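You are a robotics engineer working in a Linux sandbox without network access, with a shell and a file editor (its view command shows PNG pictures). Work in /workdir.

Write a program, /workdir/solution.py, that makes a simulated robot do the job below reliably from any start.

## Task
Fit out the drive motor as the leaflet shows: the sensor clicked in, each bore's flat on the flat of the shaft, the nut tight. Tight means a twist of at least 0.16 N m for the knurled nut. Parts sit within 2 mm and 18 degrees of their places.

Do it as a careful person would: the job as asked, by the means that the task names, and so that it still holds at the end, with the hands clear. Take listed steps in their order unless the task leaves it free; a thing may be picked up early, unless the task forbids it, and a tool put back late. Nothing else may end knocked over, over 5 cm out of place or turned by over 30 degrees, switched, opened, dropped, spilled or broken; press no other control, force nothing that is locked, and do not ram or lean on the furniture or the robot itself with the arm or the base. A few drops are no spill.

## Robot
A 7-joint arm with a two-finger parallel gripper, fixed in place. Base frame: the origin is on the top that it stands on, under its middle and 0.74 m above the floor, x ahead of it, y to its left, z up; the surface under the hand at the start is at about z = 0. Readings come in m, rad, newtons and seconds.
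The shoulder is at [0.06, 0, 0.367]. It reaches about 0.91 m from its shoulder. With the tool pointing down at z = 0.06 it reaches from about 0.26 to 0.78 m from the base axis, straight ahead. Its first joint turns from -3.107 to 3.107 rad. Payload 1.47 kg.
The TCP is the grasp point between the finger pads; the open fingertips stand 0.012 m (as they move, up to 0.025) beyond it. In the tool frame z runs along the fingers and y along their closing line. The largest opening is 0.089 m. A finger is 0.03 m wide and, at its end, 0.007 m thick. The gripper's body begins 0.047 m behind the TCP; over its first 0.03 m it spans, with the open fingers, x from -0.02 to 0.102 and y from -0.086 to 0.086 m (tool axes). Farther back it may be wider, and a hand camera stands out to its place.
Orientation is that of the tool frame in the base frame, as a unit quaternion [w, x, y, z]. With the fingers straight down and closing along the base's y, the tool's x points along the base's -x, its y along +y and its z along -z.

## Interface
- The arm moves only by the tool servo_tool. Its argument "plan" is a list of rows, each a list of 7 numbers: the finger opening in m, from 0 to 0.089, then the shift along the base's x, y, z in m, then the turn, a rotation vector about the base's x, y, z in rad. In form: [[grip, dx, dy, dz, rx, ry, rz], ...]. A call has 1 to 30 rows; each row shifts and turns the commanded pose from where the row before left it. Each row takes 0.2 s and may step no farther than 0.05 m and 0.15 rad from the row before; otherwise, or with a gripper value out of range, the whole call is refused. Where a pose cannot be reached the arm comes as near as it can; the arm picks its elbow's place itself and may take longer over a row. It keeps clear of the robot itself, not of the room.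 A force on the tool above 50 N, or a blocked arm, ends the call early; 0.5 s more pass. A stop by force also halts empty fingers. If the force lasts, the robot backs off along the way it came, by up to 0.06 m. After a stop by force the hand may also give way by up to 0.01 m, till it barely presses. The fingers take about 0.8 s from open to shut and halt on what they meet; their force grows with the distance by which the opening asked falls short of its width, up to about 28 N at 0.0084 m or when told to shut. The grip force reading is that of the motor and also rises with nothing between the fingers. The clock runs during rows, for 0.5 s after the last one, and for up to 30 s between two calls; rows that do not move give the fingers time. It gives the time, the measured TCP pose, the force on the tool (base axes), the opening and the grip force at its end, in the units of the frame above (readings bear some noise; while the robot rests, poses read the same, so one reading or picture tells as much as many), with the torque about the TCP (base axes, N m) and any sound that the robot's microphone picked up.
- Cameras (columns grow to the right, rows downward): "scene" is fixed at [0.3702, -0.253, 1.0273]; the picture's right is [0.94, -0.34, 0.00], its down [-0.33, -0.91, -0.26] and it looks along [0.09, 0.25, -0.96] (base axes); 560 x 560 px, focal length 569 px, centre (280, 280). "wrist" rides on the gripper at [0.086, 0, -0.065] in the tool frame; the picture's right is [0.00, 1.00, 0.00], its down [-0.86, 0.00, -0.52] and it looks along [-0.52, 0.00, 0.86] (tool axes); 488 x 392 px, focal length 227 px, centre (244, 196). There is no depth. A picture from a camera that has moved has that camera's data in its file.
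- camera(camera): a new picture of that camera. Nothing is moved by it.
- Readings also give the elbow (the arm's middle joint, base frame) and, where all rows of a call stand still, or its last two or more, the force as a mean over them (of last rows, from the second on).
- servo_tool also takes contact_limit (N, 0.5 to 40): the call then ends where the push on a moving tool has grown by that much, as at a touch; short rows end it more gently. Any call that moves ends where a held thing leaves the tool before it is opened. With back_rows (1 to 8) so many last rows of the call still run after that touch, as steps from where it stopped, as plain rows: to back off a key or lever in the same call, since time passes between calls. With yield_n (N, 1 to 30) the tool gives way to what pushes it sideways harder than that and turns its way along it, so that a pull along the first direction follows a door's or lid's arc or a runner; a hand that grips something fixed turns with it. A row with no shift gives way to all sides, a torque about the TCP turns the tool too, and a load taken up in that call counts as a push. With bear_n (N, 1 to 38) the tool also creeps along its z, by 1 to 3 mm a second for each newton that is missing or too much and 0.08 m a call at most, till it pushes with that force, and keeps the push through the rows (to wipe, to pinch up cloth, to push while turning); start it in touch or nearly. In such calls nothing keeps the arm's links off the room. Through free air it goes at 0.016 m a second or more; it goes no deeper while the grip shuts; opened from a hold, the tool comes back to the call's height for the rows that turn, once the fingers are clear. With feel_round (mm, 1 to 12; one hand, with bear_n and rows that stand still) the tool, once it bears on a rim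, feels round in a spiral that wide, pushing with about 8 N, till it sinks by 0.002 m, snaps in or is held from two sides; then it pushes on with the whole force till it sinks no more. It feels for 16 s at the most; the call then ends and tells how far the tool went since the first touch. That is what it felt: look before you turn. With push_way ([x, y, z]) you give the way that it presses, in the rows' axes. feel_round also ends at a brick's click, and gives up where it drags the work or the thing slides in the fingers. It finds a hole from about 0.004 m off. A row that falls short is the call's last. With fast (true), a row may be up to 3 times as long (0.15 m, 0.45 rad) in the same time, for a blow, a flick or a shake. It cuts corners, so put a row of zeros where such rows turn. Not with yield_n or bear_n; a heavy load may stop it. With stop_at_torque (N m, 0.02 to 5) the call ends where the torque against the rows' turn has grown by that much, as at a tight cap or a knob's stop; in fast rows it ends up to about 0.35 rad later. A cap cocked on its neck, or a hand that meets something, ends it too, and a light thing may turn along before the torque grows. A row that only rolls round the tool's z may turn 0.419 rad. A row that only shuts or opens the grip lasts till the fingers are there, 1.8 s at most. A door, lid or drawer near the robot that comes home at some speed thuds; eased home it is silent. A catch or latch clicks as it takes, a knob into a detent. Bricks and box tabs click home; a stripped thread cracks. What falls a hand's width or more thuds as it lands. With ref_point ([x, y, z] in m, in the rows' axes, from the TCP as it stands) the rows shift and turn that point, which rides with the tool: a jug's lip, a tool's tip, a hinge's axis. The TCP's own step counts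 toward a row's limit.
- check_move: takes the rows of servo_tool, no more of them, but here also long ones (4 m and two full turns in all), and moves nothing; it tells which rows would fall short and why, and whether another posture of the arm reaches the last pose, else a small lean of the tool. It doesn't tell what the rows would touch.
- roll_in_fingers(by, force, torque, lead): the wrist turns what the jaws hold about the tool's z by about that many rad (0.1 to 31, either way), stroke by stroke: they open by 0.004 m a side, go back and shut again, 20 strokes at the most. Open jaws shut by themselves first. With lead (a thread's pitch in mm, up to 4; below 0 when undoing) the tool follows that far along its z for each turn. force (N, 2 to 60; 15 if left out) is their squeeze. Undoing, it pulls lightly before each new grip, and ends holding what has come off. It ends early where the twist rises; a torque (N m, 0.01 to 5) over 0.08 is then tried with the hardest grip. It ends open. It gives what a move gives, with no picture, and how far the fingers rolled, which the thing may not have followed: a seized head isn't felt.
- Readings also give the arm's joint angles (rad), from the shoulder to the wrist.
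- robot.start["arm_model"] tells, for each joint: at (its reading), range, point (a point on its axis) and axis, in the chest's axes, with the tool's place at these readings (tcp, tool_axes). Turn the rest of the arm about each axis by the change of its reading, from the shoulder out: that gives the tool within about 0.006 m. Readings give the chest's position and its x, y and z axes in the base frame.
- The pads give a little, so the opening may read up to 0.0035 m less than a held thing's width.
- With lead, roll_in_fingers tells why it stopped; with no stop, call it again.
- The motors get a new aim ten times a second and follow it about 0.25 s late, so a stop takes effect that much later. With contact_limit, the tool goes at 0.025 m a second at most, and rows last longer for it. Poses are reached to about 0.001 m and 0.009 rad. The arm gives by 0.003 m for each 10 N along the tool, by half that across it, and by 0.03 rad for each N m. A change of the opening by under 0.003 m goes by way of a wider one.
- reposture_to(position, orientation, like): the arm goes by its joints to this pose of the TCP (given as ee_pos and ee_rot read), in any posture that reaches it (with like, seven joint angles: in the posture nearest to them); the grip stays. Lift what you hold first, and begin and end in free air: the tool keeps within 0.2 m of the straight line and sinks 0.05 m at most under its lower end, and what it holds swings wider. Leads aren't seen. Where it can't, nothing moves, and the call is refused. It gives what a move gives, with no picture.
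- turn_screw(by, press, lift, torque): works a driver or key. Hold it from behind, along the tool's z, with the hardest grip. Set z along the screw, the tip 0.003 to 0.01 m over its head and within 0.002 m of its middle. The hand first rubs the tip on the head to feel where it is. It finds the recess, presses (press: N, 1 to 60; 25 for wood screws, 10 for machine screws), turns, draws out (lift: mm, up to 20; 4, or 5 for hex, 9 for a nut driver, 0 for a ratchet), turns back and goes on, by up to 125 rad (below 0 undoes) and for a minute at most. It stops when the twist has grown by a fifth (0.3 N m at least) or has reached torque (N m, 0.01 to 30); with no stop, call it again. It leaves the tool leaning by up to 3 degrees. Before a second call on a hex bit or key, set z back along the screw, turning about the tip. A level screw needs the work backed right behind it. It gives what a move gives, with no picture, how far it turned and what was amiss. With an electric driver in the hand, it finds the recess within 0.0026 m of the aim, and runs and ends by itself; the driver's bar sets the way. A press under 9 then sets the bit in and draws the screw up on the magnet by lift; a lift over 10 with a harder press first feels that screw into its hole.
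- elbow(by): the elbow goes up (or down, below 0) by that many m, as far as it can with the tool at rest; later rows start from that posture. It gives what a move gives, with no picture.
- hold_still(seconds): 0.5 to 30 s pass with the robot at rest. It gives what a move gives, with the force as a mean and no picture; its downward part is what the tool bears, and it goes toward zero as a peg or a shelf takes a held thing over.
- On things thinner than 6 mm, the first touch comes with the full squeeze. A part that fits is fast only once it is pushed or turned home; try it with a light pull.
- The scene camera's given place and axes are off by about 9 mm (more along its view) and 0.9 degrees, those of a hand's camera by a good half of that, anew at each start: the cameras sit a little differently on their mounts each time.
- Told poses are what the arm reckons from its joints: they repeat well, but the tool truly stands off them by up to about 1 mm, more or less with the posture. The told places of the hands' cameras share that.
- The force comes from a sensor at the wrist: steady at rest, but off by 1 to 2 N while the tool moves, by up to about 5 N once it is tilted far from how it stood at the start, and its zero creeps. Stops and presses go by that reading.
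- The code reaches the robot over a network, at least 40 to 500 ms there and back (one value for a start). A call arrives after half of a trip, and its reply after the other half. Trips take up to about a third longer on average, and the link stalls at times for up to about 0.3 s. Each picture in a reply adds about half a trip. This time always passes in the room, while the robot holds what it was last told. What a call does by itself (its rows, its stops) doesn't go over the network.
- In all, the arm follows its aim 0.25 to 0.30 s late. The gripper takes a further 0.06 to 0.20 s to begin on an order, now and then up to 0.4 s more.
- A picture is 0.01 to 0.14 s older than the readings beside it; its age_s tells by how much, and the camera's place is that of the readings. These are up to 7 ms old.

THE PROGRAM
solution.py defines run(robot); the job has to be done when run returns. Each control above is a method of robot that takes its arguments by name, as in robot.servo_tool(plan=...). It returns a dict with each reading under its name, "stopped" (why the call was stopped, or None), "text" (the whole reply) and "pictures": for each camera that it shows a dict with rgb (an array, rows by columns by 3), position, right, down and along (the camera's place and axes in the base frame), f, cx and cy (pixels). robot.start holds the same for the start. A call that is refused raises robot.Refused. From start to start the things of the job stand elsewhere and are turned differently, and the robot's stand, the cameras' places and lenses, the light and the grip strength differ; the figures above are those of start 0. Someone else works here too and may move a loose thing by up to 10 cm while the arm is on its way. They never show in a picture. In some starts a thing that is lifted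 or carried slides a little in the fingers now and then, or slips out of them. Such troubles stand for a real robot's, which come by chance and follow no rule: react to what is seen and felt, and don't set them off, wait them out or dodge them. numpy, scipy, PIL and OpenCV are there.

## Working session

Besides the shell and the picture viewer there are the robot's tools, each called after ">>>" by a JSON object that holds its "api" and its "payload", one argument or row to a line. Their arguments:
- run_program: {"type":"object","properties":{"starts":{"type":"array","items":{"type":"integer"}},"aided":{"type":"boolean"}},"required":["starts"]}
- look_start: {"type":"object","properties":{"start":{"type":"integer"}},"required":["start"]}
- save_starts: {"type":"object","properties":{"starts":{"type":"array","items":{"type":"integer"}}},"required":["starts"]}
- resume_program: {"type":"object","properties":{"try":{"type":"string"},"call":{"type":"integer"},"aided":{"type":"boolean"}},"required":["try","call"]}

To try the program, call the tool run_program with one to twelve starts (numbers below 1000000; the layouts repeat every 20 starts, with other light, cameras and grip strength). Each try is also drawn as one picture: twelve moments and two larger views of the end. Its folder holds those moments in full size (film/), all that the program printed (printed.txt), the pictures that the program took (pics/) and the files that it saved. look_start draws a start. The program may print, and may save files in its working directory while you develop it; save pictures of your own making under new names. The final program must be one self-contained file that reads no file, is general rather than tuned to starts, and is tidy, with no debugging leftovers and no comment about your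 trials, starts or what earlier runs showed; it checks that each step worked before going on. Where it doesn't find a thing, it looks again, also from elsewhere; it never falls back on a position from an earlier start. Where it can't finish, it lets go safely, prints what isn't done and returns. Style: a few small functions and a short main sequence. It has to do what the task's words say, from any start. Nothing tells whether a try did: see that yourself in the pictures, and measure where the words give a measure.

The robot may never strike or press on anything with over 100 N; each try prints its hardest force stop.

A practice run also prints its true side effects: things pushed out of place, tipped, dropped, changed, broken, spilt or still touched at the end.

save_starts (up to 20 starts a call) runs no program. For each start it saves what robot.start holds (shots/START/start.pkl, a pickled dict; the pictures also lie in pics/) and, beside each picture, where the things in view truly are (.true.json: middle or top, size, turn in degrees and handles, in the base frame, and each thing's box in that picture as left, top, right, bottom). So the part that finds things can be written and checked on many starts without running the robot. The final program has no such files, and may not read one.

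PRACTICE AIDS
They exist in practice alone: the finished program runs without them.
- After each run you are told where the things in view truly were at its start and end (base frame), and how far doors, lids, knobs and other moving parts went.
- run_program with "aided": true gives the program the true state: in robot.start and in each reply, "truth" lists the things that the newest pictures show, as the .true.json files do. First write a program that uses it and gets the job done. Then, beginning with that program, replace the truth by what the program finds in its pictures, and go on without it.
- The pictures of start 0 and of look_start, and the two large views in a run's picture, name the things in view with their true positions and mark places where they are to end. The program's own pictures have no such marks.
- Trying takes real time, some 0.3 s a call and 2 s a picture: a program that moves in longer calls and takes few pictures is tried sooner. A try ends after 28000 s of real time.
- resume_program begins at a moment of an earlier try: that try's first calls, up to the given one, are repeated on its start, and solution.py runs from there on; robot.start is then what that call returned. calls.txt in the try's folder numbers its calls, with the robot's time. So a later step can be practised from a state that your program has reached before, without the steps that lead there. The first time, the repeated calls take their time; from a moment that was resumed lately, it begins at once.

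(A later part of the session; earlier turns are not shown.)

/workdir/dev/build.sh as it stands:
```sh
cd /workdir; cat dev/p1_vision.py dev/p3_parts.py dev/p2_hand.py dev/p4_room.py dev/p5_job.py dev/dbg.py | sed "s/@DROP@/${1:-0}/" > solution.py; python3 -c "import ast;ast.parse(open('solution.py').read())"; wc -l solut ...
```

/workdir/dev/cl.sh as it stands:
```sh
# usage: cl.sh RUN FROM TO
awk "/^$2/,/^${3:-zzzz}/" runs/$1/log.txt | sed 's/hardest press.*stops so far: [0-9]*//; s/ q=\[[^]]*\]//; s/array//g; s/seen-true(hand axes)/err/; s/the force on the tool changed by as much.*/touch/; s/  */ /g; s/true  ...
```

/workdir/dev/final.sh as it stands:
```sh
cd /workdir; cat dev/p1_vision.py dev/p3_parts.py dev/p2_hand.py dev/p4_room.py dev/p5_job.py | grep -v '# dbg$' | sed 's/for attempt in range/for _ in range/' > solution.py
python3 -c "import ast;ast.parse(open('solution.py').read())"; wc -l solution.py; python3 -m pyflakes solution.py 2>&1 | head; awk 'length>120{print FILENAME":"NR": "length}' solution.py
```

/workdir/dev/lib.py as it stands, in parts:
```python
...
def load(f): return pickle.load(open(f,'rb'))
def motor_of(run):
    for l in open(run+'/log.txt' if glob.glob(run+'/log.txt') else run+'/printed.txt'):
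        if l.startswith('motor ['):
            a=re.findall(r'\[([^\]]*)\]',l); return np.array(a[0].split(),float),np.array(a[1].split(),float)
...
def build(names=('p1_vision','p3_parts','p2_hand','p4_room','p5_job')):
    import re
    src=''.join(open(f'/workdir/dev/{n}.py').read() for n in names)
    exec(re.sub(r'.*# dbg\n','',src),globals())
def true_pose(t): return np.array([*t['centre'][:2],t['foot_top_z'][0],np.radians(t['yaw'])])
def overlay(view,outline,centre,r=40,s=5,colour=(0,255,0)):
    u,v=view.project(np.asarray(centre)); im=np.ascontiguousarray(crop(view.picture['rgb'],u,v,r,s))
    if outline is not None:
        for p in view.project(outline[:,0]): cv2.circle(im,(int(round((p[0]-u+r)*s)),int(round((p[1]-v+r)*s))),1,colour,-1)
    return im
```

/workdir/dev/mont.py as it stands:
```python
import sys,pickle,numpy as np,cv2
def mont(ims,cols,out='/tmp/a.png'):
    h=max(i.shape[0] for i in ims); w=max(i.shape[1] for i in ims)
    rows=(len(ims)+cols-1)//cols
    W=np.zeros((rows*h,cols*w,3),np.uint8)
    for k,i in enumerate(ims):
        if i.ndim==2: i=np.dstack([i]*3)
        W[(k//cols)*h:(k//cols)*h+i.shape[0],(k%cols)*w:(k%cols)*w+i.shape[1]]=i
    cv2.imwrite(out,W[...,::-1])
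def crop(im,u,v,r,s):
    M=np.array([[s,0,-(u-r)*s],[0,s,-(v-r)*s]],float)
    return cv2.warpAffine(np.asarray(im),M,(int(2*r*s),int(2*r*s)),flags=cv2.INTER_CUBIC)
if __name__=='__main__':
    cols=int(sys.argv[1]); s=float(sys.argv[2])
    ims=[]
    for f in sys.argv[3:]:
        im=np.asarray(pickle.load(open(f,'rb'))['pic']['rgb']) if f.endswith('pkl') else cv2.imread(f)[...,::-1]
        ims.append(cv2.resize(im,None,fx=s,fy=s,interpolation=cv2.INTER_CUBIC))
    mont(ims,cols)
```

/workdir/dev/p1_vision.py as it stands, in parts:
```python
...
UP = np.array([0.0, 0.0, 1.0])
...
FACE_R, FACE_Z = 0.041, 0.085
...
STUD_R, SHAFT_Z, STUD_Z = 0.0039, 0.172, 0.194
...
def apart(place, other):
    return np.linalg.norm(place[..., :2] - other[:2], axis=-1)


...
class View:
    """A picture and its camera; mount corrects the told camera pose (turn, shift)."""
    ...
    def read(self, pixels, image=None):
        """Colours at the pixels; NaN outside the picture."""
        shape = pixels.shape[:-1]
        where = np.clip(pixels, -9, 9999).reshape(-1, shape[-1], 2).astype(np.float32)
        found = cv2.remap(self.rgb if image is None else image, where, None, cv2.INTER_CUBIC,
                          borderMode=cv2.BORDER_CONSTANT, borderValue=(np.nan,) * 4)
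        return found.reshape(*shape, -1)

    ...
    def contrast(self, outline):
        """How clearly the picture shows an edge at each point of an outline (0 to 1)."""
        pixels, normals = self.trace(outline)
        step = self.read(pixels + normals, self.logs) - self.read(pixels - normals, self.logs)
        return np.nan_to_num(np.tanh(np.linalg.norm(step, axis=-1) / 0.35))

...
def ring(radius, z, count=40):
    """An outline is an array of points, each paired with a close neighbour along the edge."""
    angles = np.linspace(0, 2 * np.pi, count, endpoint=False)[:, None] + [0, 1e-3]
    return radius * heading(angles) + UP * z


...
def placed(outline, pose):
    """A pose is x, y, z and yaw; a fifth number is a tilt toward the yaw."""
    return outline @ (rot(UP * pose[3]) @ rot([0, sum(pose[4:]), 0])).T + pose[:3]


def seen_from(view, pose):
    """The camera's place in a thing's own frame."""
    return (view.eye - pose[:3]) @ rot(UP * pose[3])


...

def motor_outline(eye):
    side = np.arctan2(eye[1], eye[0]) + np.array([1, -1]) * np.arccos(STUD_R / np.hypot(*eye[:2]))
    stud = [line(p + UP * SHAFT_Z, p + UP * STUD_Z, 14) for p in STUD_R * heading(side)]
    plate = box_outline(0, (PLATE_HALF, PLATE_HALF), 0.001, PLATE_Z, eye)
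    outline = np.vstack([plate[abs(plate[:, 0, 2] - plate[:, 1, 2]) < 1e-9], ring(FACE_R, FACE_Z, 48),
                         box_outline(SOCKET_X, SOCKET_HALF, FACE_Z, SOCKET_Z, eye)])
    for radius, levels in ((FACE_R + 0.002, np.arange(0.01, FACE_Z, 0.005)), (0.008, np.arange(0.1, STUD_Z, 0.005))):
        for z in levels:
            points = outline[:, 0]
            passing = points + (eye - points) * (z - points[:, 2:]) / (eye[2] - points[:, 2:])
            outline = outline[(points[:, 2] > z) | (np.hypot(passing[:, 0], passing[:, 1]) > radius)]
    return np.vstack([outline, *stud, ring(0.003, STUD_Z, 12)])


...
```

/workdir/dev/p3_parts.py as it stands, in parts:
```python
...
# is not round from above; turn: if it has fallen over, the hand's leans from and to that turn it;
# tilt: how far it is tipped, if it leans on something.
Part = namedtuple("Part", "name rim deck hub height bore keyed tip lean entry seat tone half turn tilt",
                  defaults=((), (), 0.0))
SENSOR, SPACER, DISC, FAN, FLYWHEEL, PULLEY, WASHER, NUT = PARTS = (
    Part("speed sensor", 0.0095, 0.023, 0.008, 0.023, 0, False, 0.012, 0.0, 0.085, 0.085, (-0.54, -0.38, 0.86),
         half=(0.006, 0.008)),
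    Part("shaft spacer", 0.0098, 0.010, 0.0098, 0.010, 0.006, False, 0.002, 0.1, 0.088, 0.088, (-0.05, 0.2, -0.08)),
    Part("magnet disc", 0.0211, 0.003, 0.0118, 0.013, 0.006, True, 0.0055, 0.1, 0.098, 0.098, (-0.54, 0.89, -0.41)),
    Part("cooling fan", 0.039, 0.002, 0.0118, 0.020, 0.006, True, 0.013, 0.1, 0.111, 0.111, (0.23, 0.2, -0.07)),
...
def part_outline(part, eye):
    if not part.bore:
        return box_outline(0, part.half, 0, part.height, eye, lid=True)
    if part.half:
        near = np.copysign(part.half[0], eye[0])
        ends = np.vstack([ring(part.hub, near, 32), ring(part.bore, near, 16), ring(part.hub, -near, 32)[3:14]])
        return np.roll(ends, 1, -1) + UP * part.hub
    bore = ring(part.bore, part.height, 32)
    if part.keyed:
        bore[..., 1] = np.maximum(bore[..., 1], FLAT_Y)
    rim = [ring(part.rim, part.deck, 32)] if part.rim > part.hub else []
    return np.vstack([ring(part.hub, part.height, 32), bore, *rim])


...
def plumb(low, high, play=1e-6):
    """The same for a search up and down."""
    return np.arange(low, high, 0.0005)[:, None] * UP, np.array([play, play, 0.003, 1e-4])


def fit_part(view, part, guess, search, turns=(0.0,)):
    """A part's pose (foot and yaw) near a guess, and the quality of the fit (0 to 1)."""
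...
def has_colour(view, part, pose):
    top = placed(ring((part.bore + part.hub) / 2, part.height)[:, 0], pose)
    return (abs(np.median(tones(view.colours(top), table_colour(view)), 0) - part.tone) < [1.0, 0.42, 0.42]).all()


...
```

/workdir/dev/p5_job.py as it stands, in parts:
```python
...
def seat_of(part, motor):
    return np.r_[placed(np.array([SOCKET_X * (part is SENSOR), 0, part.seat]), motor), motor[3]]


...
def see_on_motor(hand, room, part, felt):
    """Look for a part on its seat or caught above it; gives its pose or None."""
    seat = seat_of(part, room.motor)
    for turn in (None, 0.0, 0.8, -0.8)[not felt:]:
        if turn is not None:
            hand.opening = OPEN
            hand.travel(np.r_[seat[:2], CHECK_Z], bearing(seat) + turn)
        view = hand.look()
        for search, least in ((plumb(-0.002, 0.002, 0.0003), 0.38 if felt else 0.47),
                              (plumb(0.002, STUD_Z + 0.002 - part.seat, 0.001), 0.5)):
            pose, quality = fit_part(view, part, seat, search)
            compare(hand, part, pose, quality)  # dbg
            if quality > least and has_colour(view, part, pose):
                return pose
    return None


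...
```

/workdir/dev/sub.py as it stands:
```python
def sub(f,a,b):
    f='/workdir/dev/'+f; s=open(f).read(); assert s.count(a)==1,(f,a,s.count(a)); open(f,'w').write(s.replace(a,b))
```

```bash
cd /workdir; python3 dev/events.py runs/048_* | sed 's/\[array[^|]*\])\]//g; s/(\[[^)]*)//g'; sh dev/cl.sh 048_start162 "shaft spacer 0" "magnet disc 1" | cut -c1-170 | head -60
```

```text
048_start160 spacer0 SLID[-0.1  0.9  0.2 -7.1]t1 | disc0 askew0 aside | disc1 askew180 aside | disc2 | fan0 askew0 aside | fan1 askew180 aside | fan2 q0.23 | flywheel0 askew0 LEFT[ 0.27 -0.08  0.11]row 2 | flywheel1 q0.11   NO GRIP@0.040 NOPLAN comb
048_start162 spacer0 LEFT[ 0.39 -0.14  0.24]row 19 q0.34 | spacer1 askew90 q0.32 askew90 NO GRIP@0.026  [] askew90 aside | spacer2 askew90 aside | spacer3 LEFT[ 0.39 -0.17  0.24]row 9 q0.34 | spacer4 q0.14   LEFT[ 0.4  -0.31  0.24]row 9 q0.3 | disc0 askew0 aside | disc1 askew0 aside | disc2 askew180 aside | disc3 | fan0 askew0 aside | fan1 q0.21   askew180 aside | fan2 q0.3 | flywheel0 askew0 aside | flywheel1 q0.1   SLID[ 0.   0.5 -2.8 -0.5]t0
048_start165 spacer0 | disc0 askew0 aside | disc1 askew180 aside | disc2 | fan0 askew0 NO GRIP@0.042   askew0 aside | fan1 q0.21   askew180 aside | fan2 q0.2   | flywheel0 askew0 LEFT[0.18 0.31 0.33]row 5 | flywheel1 q0.15  
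048_start171 spacer0 | disc0 askew0 aside | disc1 askew180 aside | disc2 | fan0 askew0 aside | fan1 askew180 aside | fan2 | flywheel0 askew0 aside | flywheel1 TRAVEL FAILED@0.346 q0.09  
shaft spacer 0
 plan (([ 0.3403, -0.3286, 0.027 ]), ([3.965, 0. , 0.02 ]), True, False, 0.0171)
 #14 err [-1. 0.7 0. ] yaw -173.3 q 0.8 in [ -1.4 0.6 -76.7] 45.6 tilt 0 
 plan (([ 0.3432, -0.3278, 0.027 ]), ([3.965, 0. , 0.02 ]), True, False, 0.0143)
 gripped: t=61.4 p=[0.3421, -0.3268, 0.027] F=[0.1, 0.1, 0.2] w=0.0199
 #15 err [-1.4 -0.3 0. ] yaw -173.3 q 0.66 in [ 1. 0.7 -27. ] 45.6 tilt 0 
 carried: t=68.1 p=[0.3908, -0.1359, 0.2428] F=[0.1, 0.0, 0.1] w=0.0 heard: thud stopped in row 19: the held thing left the tool; the commanded pose is now the measured o
 #16 err [-80.8 179.1 91.1] yaw -129.4 q 0.34 in [ 81.5 -179.4 -237. ] 105.9 tilt 90 
 #16 err [-80.5 179.2 92. ] yaw -129.4 q 0.36 in [ 81.5 -179.4 -237. ] 105.9 tilt 90 
 #17 err [ 71. 183.2 91.5] yaw -129.4 q 0.41 in [ -70.8 -182.4 -236.9] 60.3 tilt 90 
 #17 err [ 71.8 183.2 93.5] yaw -129.4 q 0.42 in [ -70.8 -182.4 -236.9] 60.3 tilt 90 
 #18 err [-184.8 66.1 91.4] yaw -129.4 q 0.44 in [ 185.3 -65.5 -236.6] 152.1 tilt 90 
 #18 err [-185. 66.1 92.7] yaw -129.4 q 0.44 in [ 185.3 -65.5 -236.6] 152.1 tilt 90 
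shaft spacer 1
 plan (([ 0.3432, -0.3278, 0.027 ]), ([4.489, 0. , 0.02 ]), True, False, 0.0163)
 #19 err [-13.2 -38.6 2. ] yaw -100.7 q 0.32 in [-11.1 53.9 -79.5] -173.0 tilt 90 askew 
 plan (([ 0.3594, -0.3214, 0.0298]), ([1.279, 0.7 , 0.01 ]), False, False, -0.0037)
 #20 err [31.7 45.1 2. ] yaw -60.0 q 0.44 in [ 35.1 -39.2 -69.2] 10.6 tilt 90 askew 
 plan (([ 0.3727, -0.2828, 0.0299]), ([ 0.418, -0.4 , 0.02 ]), False, True, 0.0224)
 #21 err [-12.7 50.7 2. ] yaw -145.7 q 0.88 in [-15.5 -53.5 -78.1] 60.2 tilt 90 askew 
 plan (([ 0.3659, -0.2888, 0.026 ]), ([0.494, 0. , 0.01 ]), False, False, 0.027)
 #22 err [-14.8 51.1 2. ] yaw -141.6 q 0.71 in [ 8.9 -52.1 -78.9] 55.4 tilt 90 askew 
 plan (([ 0.3606, -0.2922, 0.026 ]), ([0.566, 0. , 0.01 ]), False, False, 0.0233)
 no grip: t=133.1 p=[0.3608, -0.2924, 0.0265] F=[0.0, 0.1, 0.4] w=0.016
 note ([0.398, -0.33, 0.01], 90, 29) []
 guess [ 0.3978 -0.3306 0. ] [ 0.1233 -0.2501 0. ]
 plan (([ 0.3978, -0.3306, 0.027 ]), ([-1.409, 0. , 0.02 ]), True, False, 0.0175)
 #30 err [-1.5 1.3 2. ] yaw 90.5 q 0.61 in [ -0.7 0.7 -78.5] 165.0 tilt 90 askew 
 plan (([ 0.4088, -0.3292, 0.0299]), ([-0.096, -0.4 , 0.02 ]), False, True, 0.0079)
 #31 err [0.5 3.3 2. ] yaw 6.1 q 0.47 in [-29.9 -1.7 -77.9] 89.4 tilt 90 askew 
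 plan (([ 0.3988, -0.3365, 0.0299]), ([-1.57, -0.4 , 0.02]), False, True, 0.0119)
 #32 err [-1.2 1. 2. ] yaw 89.2 q 0.46 in [-25.5 -1.8 -78. ] 173.9 tilt 90 askew 
 plan (([ 0.399 , -0.3288, 0.026 ]), ([-1.689, 0. , 0.01 ]), False, False, 0.0097)
 #33 err [-2.8 1. 2. ] yaw 90.4 q 0.75 in [ 1.3 -0.4 -77.7] -179.2 tilt 90 askew 
 plan (([ 0.3993, -0.3273, 0.026 ]), ([-1.669, 0. , 0.01 ]), False, False, 0.0088)
 gripped: t=202.1 p=[0.3984, -0.3271, 0.0263] F=[0.1, 0.0, 0.1] w=0.0101
 plan (([ 0.3996, -0.4192, 0.025 ]), ([-1.69, 0. , 0.01]), False, False, 0.071)
 carried: t=207.7 p=[0.3996, -0.4194, 0.07] F=[0.1, 0.0, -0.3] w=0.0101
 aside [ 0.3995 -0.4194 0. ]
 set down: t=210.9 p=[0.4005, -0.4197, 0.026] F=[-0.1, 0.2, 0.6] w=0.0101 stopped in row 13: touch
shaft spacer 2
 plan (([ 0.3995, -0.4194, 0.027 ]), ([-1.686, 0. , 0.02 ]), True, False, 0.073)
 #36 err [-2. 1.2 2. ] yaw -92.2 q 0.85 in [ 3. 1.6 -78.8] -179.5 tilt 90 askew 
 plan (([ 0.411 , -0.4216, 0.0299]), ([-0.143, -0.4 , 0.02 ]), False, True, 0.0461)
 #37 err [0.6 0.9 2. ] yaw -89.3 q 0.73 in [-30.5 -2.1 -77.3] 92.1 tilt 90 askew 
 plan (([ 0.4104, -0.4221, 0.0299]), ([-0.093, -0.4 , 0.02 ]), False, True, 0.0485)
 gripped: t=240.2 p=[0.4099, -0.4225, 0.0288] F=[-0.6, -0.3, 0.0] w=0.0196
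 plan (([ 0.388 , -0.4225, 0.0255]), ([-0.082, 1.05 , 0.02 ]), False, True, 0.0328)
 carried: t=250.8 p=[0.3883, -0.4223, 0.0702] F=[-0.4, 0.6, -1.0] w=0.0196
 aside [ 0.4038 -0.4236 0. ]
 set down: t=254.1 p=[0.3884, -0.4223, 0.0253] F=[-0.3, 0.6, -0.6] w=0.0196 stopped in row 13: touch
shaft spacer 3
 plan (([ 0.4038, -0.4236, 0.027 ]), ([-0.01, 0. , 0.02]), True, False, 0.0536)
 #40 err [ 1.1 0.4 -0. ] yaw -97.6 q 1.0 in [ 0.4 -1.3 -77. ] 98.0 tilt 0 
 plan (([ 0.4061, -0.4237, 0.027 ]), ([-0.01, 0. , 0.02]), True, False, 0.0546)
 gripped: t=271.7 p=[0.4057, -0.4239, 0.0271] F=[0.0, 0.1, -0.2] w=0.0196
 #41 err [0.4 0.6 0. ] yaw -98.6 q 0.97 in [ -0.7 -0.1 -27.1] 98.5 tilt 0 
 carried: t=275.8 p=[0.3935, -0.1705, 0.2427] F=[1.0, 1.9, -0.2] w=0.0 heard: thud stopped in row 9: the held thing left the tool; the commanded pose is now the measured 
 #42 err [-76.8 162.4 89.6] yaw -139.4 q 0.36 in [ 76.2 -161.9 -235.2] 116.4 tilt 0 
 #42 err [-76.3 162.4 90.9] yaw -139.4 q 0.36 in [ 76.2 -161.9 -235.2] 116.4 tilt 0 
```

```bash
cd /workdir; sh dev/cl.sh 048_start162 "shaft spacer 4" "magnet disc 0" | cut -c1-130 | tail -9; cat > /tmp/t6.py <<'E'
import sys; sys.path.insert(0,'/workdir/dev')
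import lib; lib.build()
from lib import *
run='/workdir/runs/048_start162'; motor,_=motor_of(run); ims=[]
fs=[f for f in sorted(glob.glob(run+'/d_*see_on_motor.pkl')) if load(f)['part']=='shaft spacer'][-4:]
for r,f in [(run,f) for f in fs]+[(r,f) for r in ('/workdir/runs/048_start160','/workdir/runs/048_start165','/workdir/runs/048_start171','/workdir/runs/046_start142') for f in sorted(glob.glob(r+'/d_*see_on_motor.pkl'))[:1]]:
    d=load(f); v=View(d['pic'],d['mount']); seat=seat_of(SPACER,motor_of(r)[0]); p,q=fit_part(v,SPACER,seat,plumb(-0.002,0.002,0.0003)); print(f[-38:],p,round(q,2))
    ims.append(overlay(v,placed(part_outline(SPACER,v.eye),p)[::2],p[:3]+UP*0.008,r=26,s=7))
mont(ims,4)
E
python3 /tmp/t6.py
```

```text
 #53 err [-1.3 0.6 0. ] yaw 20.7 q 0.7 in [ 0.7 0.1 -26.9] -140.7 tilt 0 
 carried: t=345.6 p=[0.4005, -0.313, 0.2424] F=[-0.1, 0.2, 0.0] w=0.0 heard: thud stopped in row 9: the held thing left the tool; 
 #54 err [-78.9 160.3 89.1] yaw -150.4 q 0.41 in [ 78.2 -158.9 -235.2] 127.3 tilt 0 
 #54 err [-78.7 160. 89.9] yaw -150.4 q 0.41 in [ 78.2 -158.9 -235.2] 127.3 tilt 0 
 #55 err [ 59.6 168. 88.6] yaw -150.4 q 0.41 in [ -59.3 -167.8 -234.6] 81.5 tilt 0 
 #55 err [ 58.2 167.2 86.4] yaw -150.4 q 0.3 in [ -59.3 -167.8 -234.6] 81.5 tilt 0 
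 #56 err [-169.6 55.4 89.4] yaw -150.4 q 0.53 in [ 169.8 -54.2 -235.4] 173.1 tilt 0 
 guess [ 0.4692 -0.0745 0. ]
magnet disc 0
_start162/d_044_wrist_see_on_motor.pkl [ 0.39   -0.1342  0.0928  5.4917] 0.36
_start162/d_054_wrist_see_on_motor.pkl [ 0.3896 -0.1338  0.0896  5.4917] 0.39
_start162/d_055_wrist_see_on_motor.pkl [ 0.3896 -0.1342  0.089   5.4917] 0.39
_start162/d_056_wrist_see_on_motor.pkl [ 0.39   -0.1339  0.0892  5.4917] 0.52
_start160/d_018_wrist_see_on_motor.pkl [ 0.496  -0.099   0.0874  5.497 ] 0.55
_start165/d_018_wrist_see_on_motor.pkl [0.42   0.2799 0.0876 0.004 ] 0.56
_start171/d_018_wrist_see_on_motor.pkl [0.1695 0.4962 0.0879 0.7878] 0.62
_start142/d_018_wrist_see_on_motor.pkl [ 0.3891 -0.1355  0.0874  5.5026] 0.55
```

View /tmp/a.png

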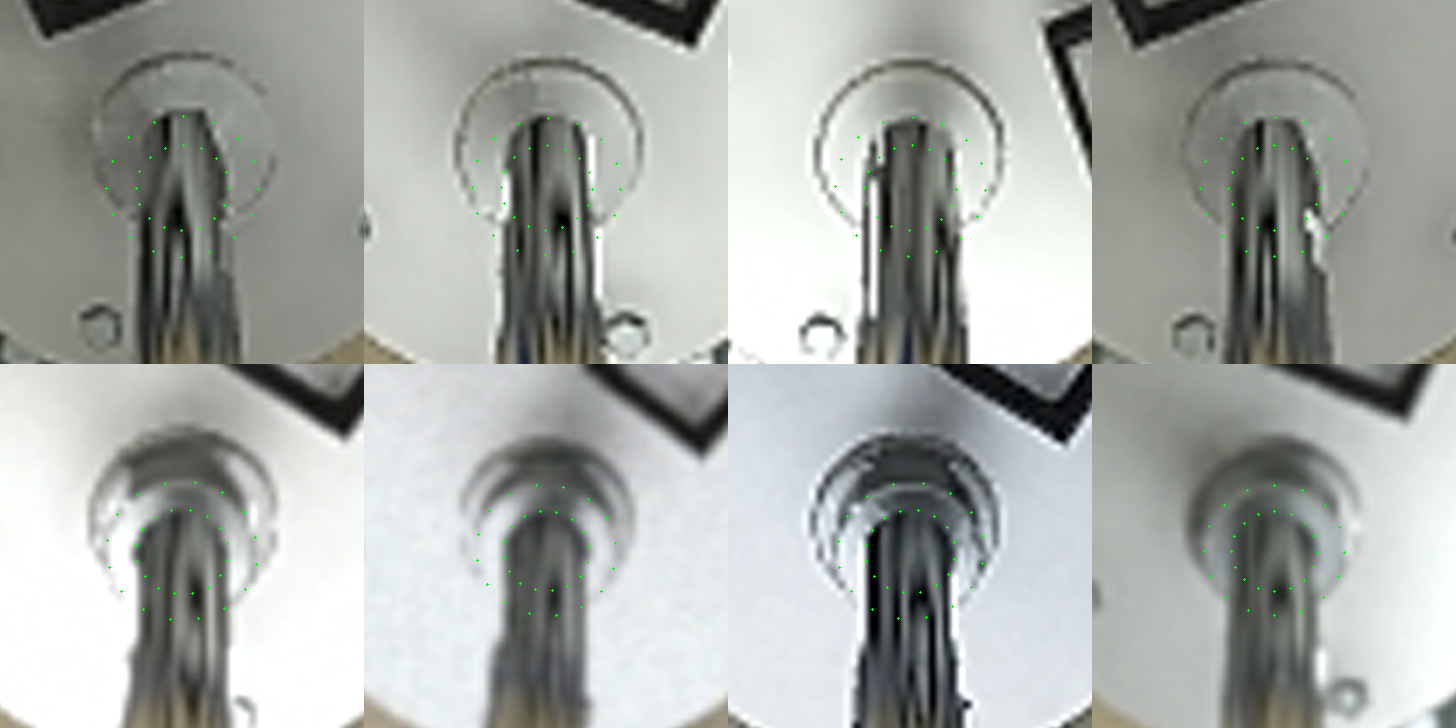

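```bash
cd /workdir; python3 - <<'E'
import sys; sys.path.insert(0,'/workdir/dev')
from sub import sub
sub('p1_vision.py','''def motor_outline(eye):
''','''def unhidden(outline, eye, radius, low, high):
    """The points of an outline that an upright cylinder on the origin does not hide."""
    for z in np.arange(low, high, 0.005):
        points = outline[:, 0]
        passing = points + (eye - points) * (z - points[:, 2:]) / (eye[2] - points[:, 2:])
        outline = outline[(points[:, 2] > z) | (np.hypot(passing[:, 0], passing[:, 1]) > radius)]
    return outline


def motor_outline(eye):
''')
s=open('dev/p1_vision.py').read(); a=s.index('    for radius, levels in'); b=s.index('    return np.vstack([outline, *stud')
open('dev/p1_vision.py','w').write(s[:a]+'    outline = unhidden(unhidden(outline, eye, FACE_R + 0.002, 0.01, FACE_Z), eye, 0.008, 0.1, STUD_Z)\n'+s[b:])
sub('p3_parts.py','''# tilt: how far it is tipped, if it leans on something.
Part = namedtuple("Part", "name rim deck hub height bore keyed tip lean entry seat tone half turn tilt",
                  defaults=((), (), 0.0))
''','''# tilt: how far it is tipped, if it leans on something; shaft: the length of shaft that rises out of it.
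Part = namedtuple("Part", "name rim deck hub height bore keyed tip lean entry seat tone half turn tilt shaft",
                  defaults=((), (), 0.0, 0.0))
''')
sub('p3_parts.py','''    return np.vstack([ring(part.hub, part.height, 32), bore, *rim])
''','''    outline = np.vstack([ring(part.hub, part.height, 32), bore, *rim])
    return unhidden(outline, eye, part.bore + 0.002, part.height, part.height + part.shaft)
''')
E
cat > /tmp/t7.py <<'E'
import sys,os; sys.path.insert(0,'/workdir/dev')
import lib; lib.build()
from lib import *
from multiprocessing import Pool
cv2.setNumThreads(1)
def job(f):
    d=load(f); run=os.path.dirname(f); names=[p.name for p in PARTS]
    if d.get('part') not in names[1:]: return []
    k=names.index(d['part']); motor,_=motor_of(run); v=View(d['pic'],d['mount']); out=[]
    for j in (k,k+1)[:8-k]:
        P=PARTS[j]; seat=seat_of(P,motor); t=d['truth'].get(P.name)
        dz=t['foot_top_z'][0]-P.seat if t and apart(seat,np.array(t['centre']))<0.004 else None
        if j==k and not t: dz='?'
        r=[]
        for sh in (P,P._replace(shaft=STUD_Z-P.seat-P.height+0.001)):
            for s in (plumb(-0.002,0.002,0.0003),plumb(0.002,STUD_Z+0.002-P.seat,0.001)):
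                p,q=fit_part(v,sh,seat,s); r.append((float(q),float(p[2]-P.seat),bool(has_colour(v,P,p))))
        out.append((f[14:],j,j-k,dz,r))
    return out
fs=sorted(f for f in glob.glob('/workdir/runs/0[234]*/d_*_see_on_motor.pkl') if f[14:17]>='023'); print(len(fs))
with Pool(2) as p: R=sum(p.map(job,fs,8),[])
pickle.dump(R,open('/tmp/seat.pkl','wb'))
E
cat > /tmp/t8.py <<'E'
import pickle,numpy as np
R=pickle.load(open('/tmp/seat.pkl','rb'))
pc=lambda a,p: np.percentile(a,p).round(2).tolist() if len(a) else []
for j in range(1,8):
    pos=[r for r in R if r[1]==j and r[2]==0 and isinstance(r[3],float) and abs(r[3])<0.002]
    neg=[r for r in R if r[1]==j and r[3] is None]
    low=[r for r in R if r[1]==j and isinstance(r[3],float) and r[3]<-0.005]
    unk=[r for r in R if r[1]==j and r[3]=='?']
    for name,i in (('old',0),('new',2)):
        g=lambda L,i:[r[4][i][0]*r[4][i][2] for r in L]
        print(j,name,'pos',len(pos),pc(g(pos,i),[0,5,50]),'neg',len(neg),pc(g(neg,i),[95,100]),'neg-high',pc(g(neg,i+1),[95,100]),'low',len(low),pc(g(low,i),[0,100]),'unk',len(unk),pc(g(unk,i),[0,25,50,100]))
E
OMP_NUM_THREADS=1 timeout 570 python3 /tmp/t7.py; python3 /tmp/t8.py
```

```text
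481
1 old pos 75 [0.44, 0.5, 0.61] neg 12 [0.49, 0.52] neg-high [0.47, 0.5] low 0 [] unk 0 []
1 new pos 75 [0.48, 0.52, 0.73] neg 12 [0.5, 0.52] neg-high [0.47, 0.52] low 0 [] unk 0 []
2 old pos 74 [0.52, 0.57, 0.65] neg 93 [0.0, 0.0] neg-high [0.0, 0.0] low 5 [0.23, 0.29] unk 0 []
2 new pos 74 [0.56, 0.63, 0.76] neg 93 [0.0, 0.0] neg-high [0.0, 0.0] low 5 [0.24, 0.78] unk 0 []
3 old pos 70 [0.48, 0.54, 0.64] neg 91 [0.3, 0.32] neg-high [0.32, 0.38] low 10 [0.23, 0.64] unk 0 []
3 new pos 70 [0.62, 0.67, 0.77] neg 91 [0.23, 0.33] neg-high [0.27, 0.35] low 10 [0.17, 0.75] unk 0 []
4 old pos 54 [0.6, 0.62, 0.74] neg 98 [0.3, 0.34] neg-high [0.31, 0.36] low 1 [0.58, 0.58] unk 0 []
4 new pos 54 [0.65, 0.76, 0.87] neg 98 [0.22, 0.31] neg-high [0.23, 0.29] low 1 [0.91, 0.91] unk 0 []
5 old pos 44 [0.48, 0.5, 0.62] neg 83 [0.0, 0.0] neg-high [0.0, 0.0] low 0 [] unk 0 []
5 new pos 44 [0.68, 0.72, 0.92] neg 83 [0.0, 0.0] neg-high [0.0, 0.0] low 0 [] unk 0 []
6 old pos 44 [0.48, 0.51, 0.66] neg 63 [0.18, 0.34] neg-high [0.36, 0.44] low 0 [] unk 0 []
6 new pos 44 [0.58, 0.66, 0.77] neg 63 [0.03, 0.23] neg-high [0.29, 0.42] low 0 [] unk 0 []
7 old pos 45 [0.53, 0.57, 0.64] neg 51 [0.35, 0.41] neg-high [0.35, 0.47] low 0 [] unk 0 []
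7 new pos 45 [0.62, 0.76, 0.97] neg 51 [0.19, 0.22] neg-high [0.22, 0.25] low 0 [] unk 0 []
```

```bash
cd /workdir; cat > /tmp/t9.py <<'E'
import sys,os; sys.path.insert(0,'/workdir/dev')
import lib; lib.build()
from lib import *
R=pickle.load(open('/tmp/seat.pkl','rb'))
print([(r[0][:17],r[1],round(r[3],3),round(r[4][2][0],2),round(r[4][2][1],4)) for r in R if isinstance(r[3],float) and r[3]<-0.005 and r[4][2][0]>0.4])
pos=[r[0] for r in R if r[1]==1 and r[2]==0 and isinstance(r[3],float) and abs(r[3])<0.002]
neg=[r[0] for r in R if r[1]==1 and r[3] is None]
# bare-shaft pictures from the first looks at the motor and from fitting the sensor
extra=[f[14:] for f in sorted(glob.glob('/workdir/runs/0[34]*/d_00[57]_wrist_find_motor.pkl'))]
def views(L):
    out=[]
    for f in L:
        f='/workdir/runs/'+f; d=load(f)
        try: m,mo=motor_of(os.path.dirname(f))
        except Exception: continue
        if 'find_motor' in f and ('045_' in f or '047_' in f): continue
        out.append((View(d['pic'],mo),seat_of(SPACER,m)))
    return out
V=[views(L) for L in (pos,neg,extra)]
def variant(margin,foot):
    def po(part,eye):
        o=unhidden(np.vstack([ring(part.hub,part.height,32),ring(part.bore,part.height,32)]),eye,part.bore+margin,part.height,0.107)
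        if foot:
            f=ring(part.hub,0,32); o=np.vstack([o,f[f[:,0,:2]@eye[:2]>0.2*part.hub*np.hypot(*eye[:2])]])
        return o
    return po
for margin,foot in ((0.002,0),(-0.0002,0),(0.002,1),(-0.0002,1)):
    lib.part_outline=variant(margin,foot); s=''
    for name,vs in zip(('pos','neg','bare'),V):
        F=[fit_part(v,SPACER,seat,plumb(-0.002,0.002,0.0003)) for v,seat in vs]; q=[f[1] for f in F]
        c=[v.contrast(placed(lib.part_outline(SPACER,seen_from(v,f[0])),f[0])).mean() for (v,_),f in zip(vs,F)]
        p=[0,5,50] if name=='pos' else [50,95,100]
        s+=f' {name}{len(q)} q{np.percentile(q,p).round(2)} c{np.percentile(c,p).round(2)}'
    print(margin,foot,s)
E
OMP_NUM_THREADS=1 timeout 570 python3 /tmp/t9.py
```

```text
[('030_start83/d_055', 2, -0.01, 0.65, -0.0106), ('030_start83/d_056', 2, -0.01, 0.75, -0.0093), ('030_start83/d_101', 3, -0.006, 0.45, -0.003), ('033_start86/d_074', 3, -0.013, 0.75, -0.0113), ('048_start162/d_07', 2, -0.01, 0.78, -0.0098), ('048_start162/d_09', 3, -0.01, 0.75, -0.0091), ('048_start162/d_10', 4, -0.01, 0.91, -0.0075)]
0.002 0  pos75 q[0.52 0.52 0.71] c[0.57 0.63 0.75] neg12 q[0.33 0.48 0.55] c[0.48 0.59 0.6 ] bare112 q[0.33 0.55 0.71] c[0.43 0.6  0.83]
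-0.0002 0  pos75 q[0.55 0.6  0.74] c[0.66 0.68 0.78] neg12 q[0.4  0.45 0.47] c[0.63 0.7  0.71] bare112 q[0.34 0.56 0.81] c[0.55 0.73 0.87]
0.002 1  pos75 q[0.37 0.46 0.58] c[0.55 0.6  0.73] neg12 q[0.23 0.34 0.42] c[0.4  0.56 0.61] bare112 q[0.23 0.5  0.66] c[0.33 0.62 0.87]
-0.0002 1  pos75 q[0.5  0.56 0.66] c[0.64 0.67 0.77] neg12 q[0.33 0.46 0.46] c[0.52 0.63 0.64] bare112 q[0.29 0.48 0.72] c[0.47 0.67 0.88]
```

```bash
cd /workdir; python3 - <<'E'
s=open('/tmp/t9.py').read()
s=s.replace("print([(r[0][:17]","0 and print([(r[0][:17]").replace("out.append((View(d['pic'],mo),seat_of(SPACER,m)))","out.append((View(d['pic'],mo),seat_of(SPACER,m))); out[-1][0].name=f[14:32]")
s=s[:s.index("for margin,foot in")]+'''
lib.part_outline=variant(-0.0002,1); ims=[]
for name,vs in zip(('pos','neg','bare'),V):
    F=sorted([(fit_part(v,SPACER,seat,plumb(-0.002,0.002,0.0003)),v,seat) for v,seat in vs],key=lambda f:f[0][1]*(1 if name=='pos' else -1))
    print(name,[(v.name,round(float(q),2),round(float(p[2]-seat[2])*1000,1)) for (p,q),v,seat in F[:7]])
    if name!='neg': ims+=[overlay(v,None,seat[:3]+UP*0.008,r=24,s=5) for (p,q),v,seat in F[:6]]
mont(ims,6)
'''
open('/tmp/t10.py','w').write(s)
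E
OMP_NUM_THREADS=1 python3 /tmp/t10.py
```

```text
pos [('023_start62/d_030_', 0.5, 0.1), ('024_start74/d_023_', 0.54, -0.4), ('038_start83/d_025_', 0.54, 1.3), ('024_start76/d_024_', 0.56, -2.2), ('036_start90/d_018_', 0.56, -0.1), ('039_start122/d_023', 0.56, -1.9), ('039_start134/d_023', 0.56, 1.9)]
neg [('048_start162/d_017', 0.46, -7.6), ('048_start162/d_043', 0.46, -7.3), ('023_start60/d_029_', 0.44, -10.3), ('048_start162/d_016', 0.42, -2.0), ('023_start60/d_030_', 0.4, -5.9), ('048_start162/d_018', 0.35, -0.1), ('023_start60/d_028_', 0.32, 1.7)]
bare [('034_start86/d_007_', 0.72, -0.5), ('035_start87/d_005_', 0.72, -1.8), ('034_start86/d_005_', 0.63, 1.0), ('032_start65/d_007_', 0.61, -0.2), ('035_start87/d_007_', 0.5, -0.3), ('038_start80/d_007_', 0.49, -4.8), ('033_start87/d_005_', 0.47, -10.4)]
```

View /tmp/a.png

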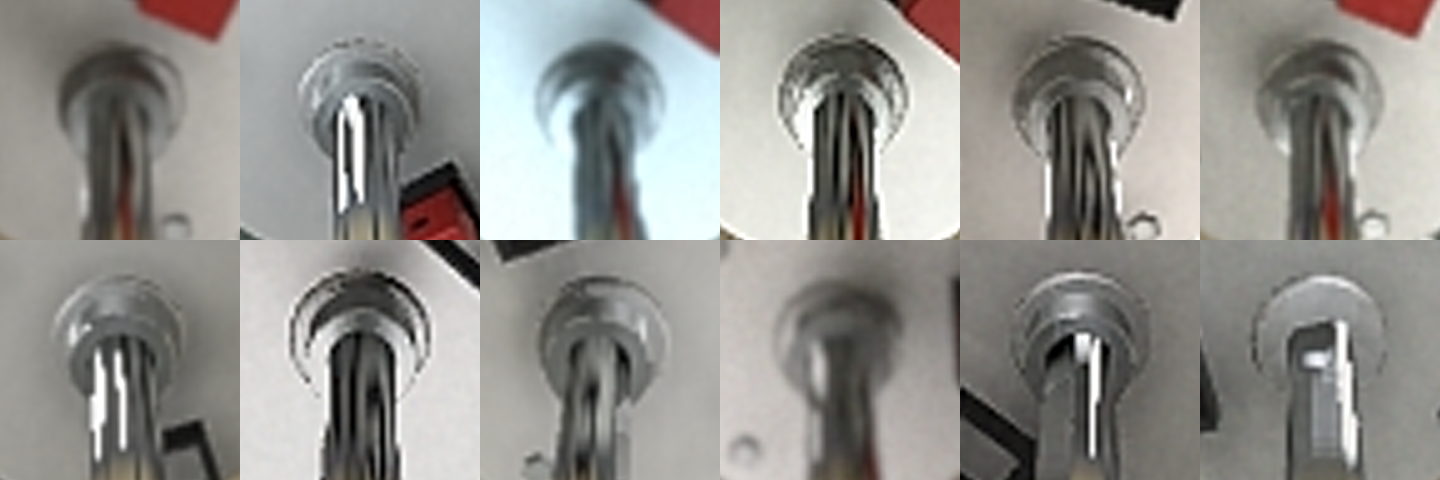

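```bash
cd /workdir; python3 - <<'E'
import sys; sys.path.insert(0,'/workdir/dev')
from sub import sub
sub('p3_parts.py','''    return unhidden(outline, eye, part.bore + 0.002, part.height, part.height + part.shaft)
''','''    if part.shaft:
        foot = ring(part.rim, 0, 32)
        outline = np.vstack([outline, foot[foot[:, 0] @ eye > 0.2 * part.rim * np.hypot(*eye[:2])]])
    return unhidden(outline, eye, part.bore - 0.0002, part.height, part.height + part.shaft)
''')
s=open('/tmp/t8.py').read().replace("r[4][i][0]*r[4][i][2] for","r[4][i][0]*r[4][i][2]*(abs(r[4][i][1])<0.004 if i%2==0 else r[4][i][1]>-0.004) for").replace("(('old',0),('new',2))","(('new',2),)")
open('/tmp/t8.py','w').write(s)
E
OMP_NUM_THREADS=1 timeout 570 python3 /tmp/t7.py; python3 /tmp/t8.py; python3 - <<'E'
import pickle,numpy as np
R=pickle.load(open('/tmp/seat.pkl','rb'))
for j in range(1,8):
    print(j,np.percentile([r[4][2][1]*1000 for r in R if r[1]==j and r[2]==0 and isinstance(r[3],float) and abs(r[3])<0.002],[0,5,95,100]).round(1))
print([(r[0][:17],r[1],round(r[3],3),[(round(a,2),round(b,3)) for a,b,c in r[4][1::2]]) for r in R if isinstance(r[3],float) and r[3]>0.002][:14])
E
```

```text
481
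1 new pos 75 [0.53, 0.54, 0.67] neg 12 [0.36, 0.39] neg-high [0.33, 0.33] low 0 [] unk 0 []
2 new pos 74 [0.57, 0.64, 0.75] neg 93 [0.0, 0.0] neg-high [0.0, 0.0] low 5 [0.0, 0.23] unk 0 []
3 new pos 70 [0.59, 0.64, 0.76] neg 91 [0.27, 0.34] neg-high [0.3, 0.35] low 10 [0.0, 0.5] unk 0 []
4 new pos 54 [0.68, 0.71, 0.8] neg 98 [0.26, 0.3] neg-high [0.29, 0.32] low 1 [0.0, 0.0] unk 0 []
5 new pos 44 [0.56, 0.62, 0.69] neg 83 [0.0, 0.0] neg-high [0.0, 0.0] low 0 [] unk 0 []
6 new pos 44 [0.57, 0.61, 0.73] neg 63 [0.0, 0.24] neg-high [0.34, 0.41] low 0 [] unk 0 []
7 new pos 45 [0.54, 0.58, 0.65] neg 51 [0.37, 0.4] neg-high [0.35, 0.41] low 0 [] unk 0 []
1 [-2.4 -1.9  1.2  2.4]
2 [-2.3 -2.   0.4  1.2]
3 [-0.3  0.4  1.6  2.4]
4 [-0.2  0.1  1.8  2.3]
5 [-2.6 -2.3 -0.6 -0.4]
6 [-1.6 -1.4  0.2  0.6]
7 [-1.  -0.6  1.   1.1]
[]
```

```bash
cd /workdir; python3 - <<'E'
import sys; sys.path.insert(0,'/workdir/dev')
from sub import sub
sub('p5_job.py','''    seat = seat_of(part, room.motor)
    for turn''','''    seat, shape = seat_of(part, room.motor), part._replace(shaft=STUD_Z + 0.001 - part.seat - part.height)
    for turn''')
sub('p5_job.py','''        for search, least in ((plumb(-0.002, 0.002, 0.0003), 0.38 if felt else 0.47),
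                              (plumb(0.002, STUD_Z + 0.002 - part.seat, 0.001), 0.5)):
            pose, quality = fit_part(view, part, seat, search)
''','''        for search in (plumb(-0.002, 0.002, 0.0003), plumb(0.002, STUD_Z + 0.002 - part.seat, 0.001)):
            pose, quality = fit_part(view, shape, seat, search)
''')
sub('p5_job.py','if quality > least and has_colour(view, part, pose):','if quality > 0.47 and pose[2] > part.seat - 0.004 and has_colour(view, part, pose):')
E
sh dev/build.sh xxxx-xxx; sh dev/cl.sh 048_start171 "iron flywheel 0" | cut -c1-200 | grep -v "err" | head -12;  sh dev/cl.sh 048_start160 "iron flywheel 1" | cut -c1-140 | head -16
```

```text
1151 solution.py
iron flywheel 0
 plan (([0.1618, 0.2699, 0.0419]), ([ 0.177, -0.1 , 0.03 ]), True, False, 0.0133)
 plan (([0.1654, 0.2738, 0.0447]), ([ 0.177, -0.55 , 0.03 ]), False, True, 0.0243)
 plan (([0.1655, 0.2735, 0.0447]), ([ 0.177, -0.55 , 0.03 ]), False, True, 0.024)
 gripped: t=402.8 p=[0.1655, 0.2733, 0.0447] F=[-1.3, -1.5, 0.6] w=0.0296
 plan (([-0.1346, 0.3938, 0.0247]), ([0.58, 1.1 , 0.03]), False, True, 0.0287)
 carried: t=416.4 p=[-0.1353, 0.394, 0.3246] F=[0.1, 0.1, -6.1] w=0.0296 out of reach, approached as far as the arm can: row 3 (row 3: the arm would meet the robot's body
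 aside [-0.1746 0.3683 0. ]
 set down: t=418.3 p=[-0.1347, 0.3941, 0.3087] F=[-0.1, 0.0, -5.9] w=0.0296 out of reach, approached as far as the arm can: row 5 (row 5: the arm would meet the robot's b
iron flywheel 1
 plan (([-0.1746, 0.3683, 0.0405]), ([0.669, 0. , 0.03 ]), True, False, 0.0647)
 travel failed: t=426.4 p=[-0.1748, 0.3686, 0.3462] F=[-0.3, -0.4, 0.0] w=0.0436 out of reach, approached as far as the arm can: row 1 (row 1: the arm would meet the robo
iron flywheel 1
 plan (([ 0.2427, -0.0353, 0.043 ]), ([-0.83, -0.2 , 0.03]), False, False, 0.0412)
 #49 err [-25.9 12.6 0. ] yaw 76.0 q 0.11 in [ 41. -12.6 -92.2] 41.8 tilt 0 
 note ([0.268, -0.081, 0.012], 0, 55) [([ 0.2809, -0.104 , 0. ])]
 guess [ 0.2661 -0.0807 0. ]
 plan (([ 0.2661, -0.0807, 0.0405]), ([4.431, 0. , 0.03 ]), True, False, 0.0512)
 #56 err [-0.4 1. 0. ] yaw 0.0 q 0.85 in [ -0.2 2.1 -90.5] 100.3 tilt 0 
 plan (([ 0.2691, -0.0809, 0.0405]), ([4.431, 0. , 0.03 ]), True, False, 0.0524)
 no grip: t=461.3 p=[0.2686, -0.0803, 0.0398] F=[-0.3, 0.0, -0.2] w=0.0
 plan None
 comb [ 0.2809 -0.104 ] [ 0.3039 -0.02 0. ] 0.84
 plan (([ 0.3039, -0.02 , 0.0405]), ([7.244, 0. , 0.03 ]), True, False, 0.0145)
 #62 err [ 0.8 -0.5 0. ] yaw -1.0 q 0.82 in [ 1. 1.2 -90.7] -62.1 tilt 0 
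 plan (([ 0.3039, -0.0186, 0.0405]), ([7.244, 0. , 0.03 ]), True, False, 0.0154)
 gripped: t=508.5 p=[0.304, -0.019, 0.0403] F=[-1.9, 0.8, 5.8] w=0.0301
 #63 err [ 1.6 -0.1 0. ] yaw -1.0 q 0.7 in [ -1.4 0.2 -40.3] -62.0 tilt 0 
```

>>> {"api": "resume_program", "payload": {
  "try": "046_start145",
  "call": 409,
  "aided": true
}}

```text
start 145: the program ran to its end; ended at 1000 s after 79 calls; force stops 0; side effects: none; picture: runs/049_start145/film.png
truly, at the start (base frame, m): shaft spacer middle [0.113, 0.477, 0.005], turned -30.0 degrees; magnet disc middle [0.487, 0.128, 0.007], turned -144.0 degrees; cooling fan middle [0.495, 0.422, 0.01], turned -172.0 degrees; iron flywheel middle [0.154, 0.286, 0.012], turned 24.0 degrees; belt pulley middle [0.255, 0.423, 0.01], turned 74.0 degrees; thrust washer middle [0.64, 0.23, 0.014], turned 0.0 degrees; speed sensor middle [0.522, 0.266, 0.012], turned -102.0 degrees; knurled nut middle [0.404, 0.133, 0.007], turned 101.0 degrees; motor leaflet middle [0.377, 0.597, 0.133], turned 3.0 degrees
truly, at the end (base frame, m): cooling fan middle [0.42, 0.28, 0.121], turned 0.0 degrees; iron flywheel middle [0.42, 0.28, 0.143], turned 2.0 degrees; belt pulley middle [0.255, 0.423, 0.01], turned 74.0 degrees; thrust washer middle [0.64, 0.23, 0.014], turned 0.0 degrees; speed sensor middle [0.522, 0.266, 0.012], turned -102.0 degrees; knurled nut middle [0.404, 0.133, 0.007], turned 101.0 degrees; motor leaflet middle [0.377, 0.597, 0.133], turned 3.0 degrees
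kinds xxxx-xxx
Not fitted: speed sensor, shaft spacer, magnet disc, cooling fan, belt pulley, thrust washer, knurled nut
```

```bash
cd /workdir; ls; ls dev; wc -l dev/p*.py; cat dev/final.sh; ls runs | tail -8
```

```text
dev
pics
runs
shots
solution.py
start0
base.py
build.sh
cl.sh
dbg.py
elb.py
ends.py
events.py
final.sh
final_v1.py
geo.py
lib.py
mont.py
old
old2
old3
old4
old5
p1_vision.py
p2_hand.py
p3_parts.py
p4_room.py
p5_job.py
show.sh
sub.py
tri.py
  268 dev/p1_vision.py
  149 dev/p2_hand.py
  178 dev/p3_parts.py
  213 dev/p4_room.py
  262 dev/p5_job.py
 1070 total
cd /workdir; cat dev/p1_vision.py dev/p3_parts.py dev/p2_hand.py dev/p4_room.py dev/p5_job.py | grep -v '# dbg$' | sed 's/for attempt in range/for _ in range/' > solution.py
python3 -c "import ast;ast.parse(open('solution.py').read())"; wc -l solution.py; python3 -m pyflakes solution.py 2>&1 | head; awk 'length>120{print FILENAME":"NR": "length}' solution.py
046_start151
046_start157
047_start145
048_start160
048_start162
048_start165
048_start171
049_start145
```

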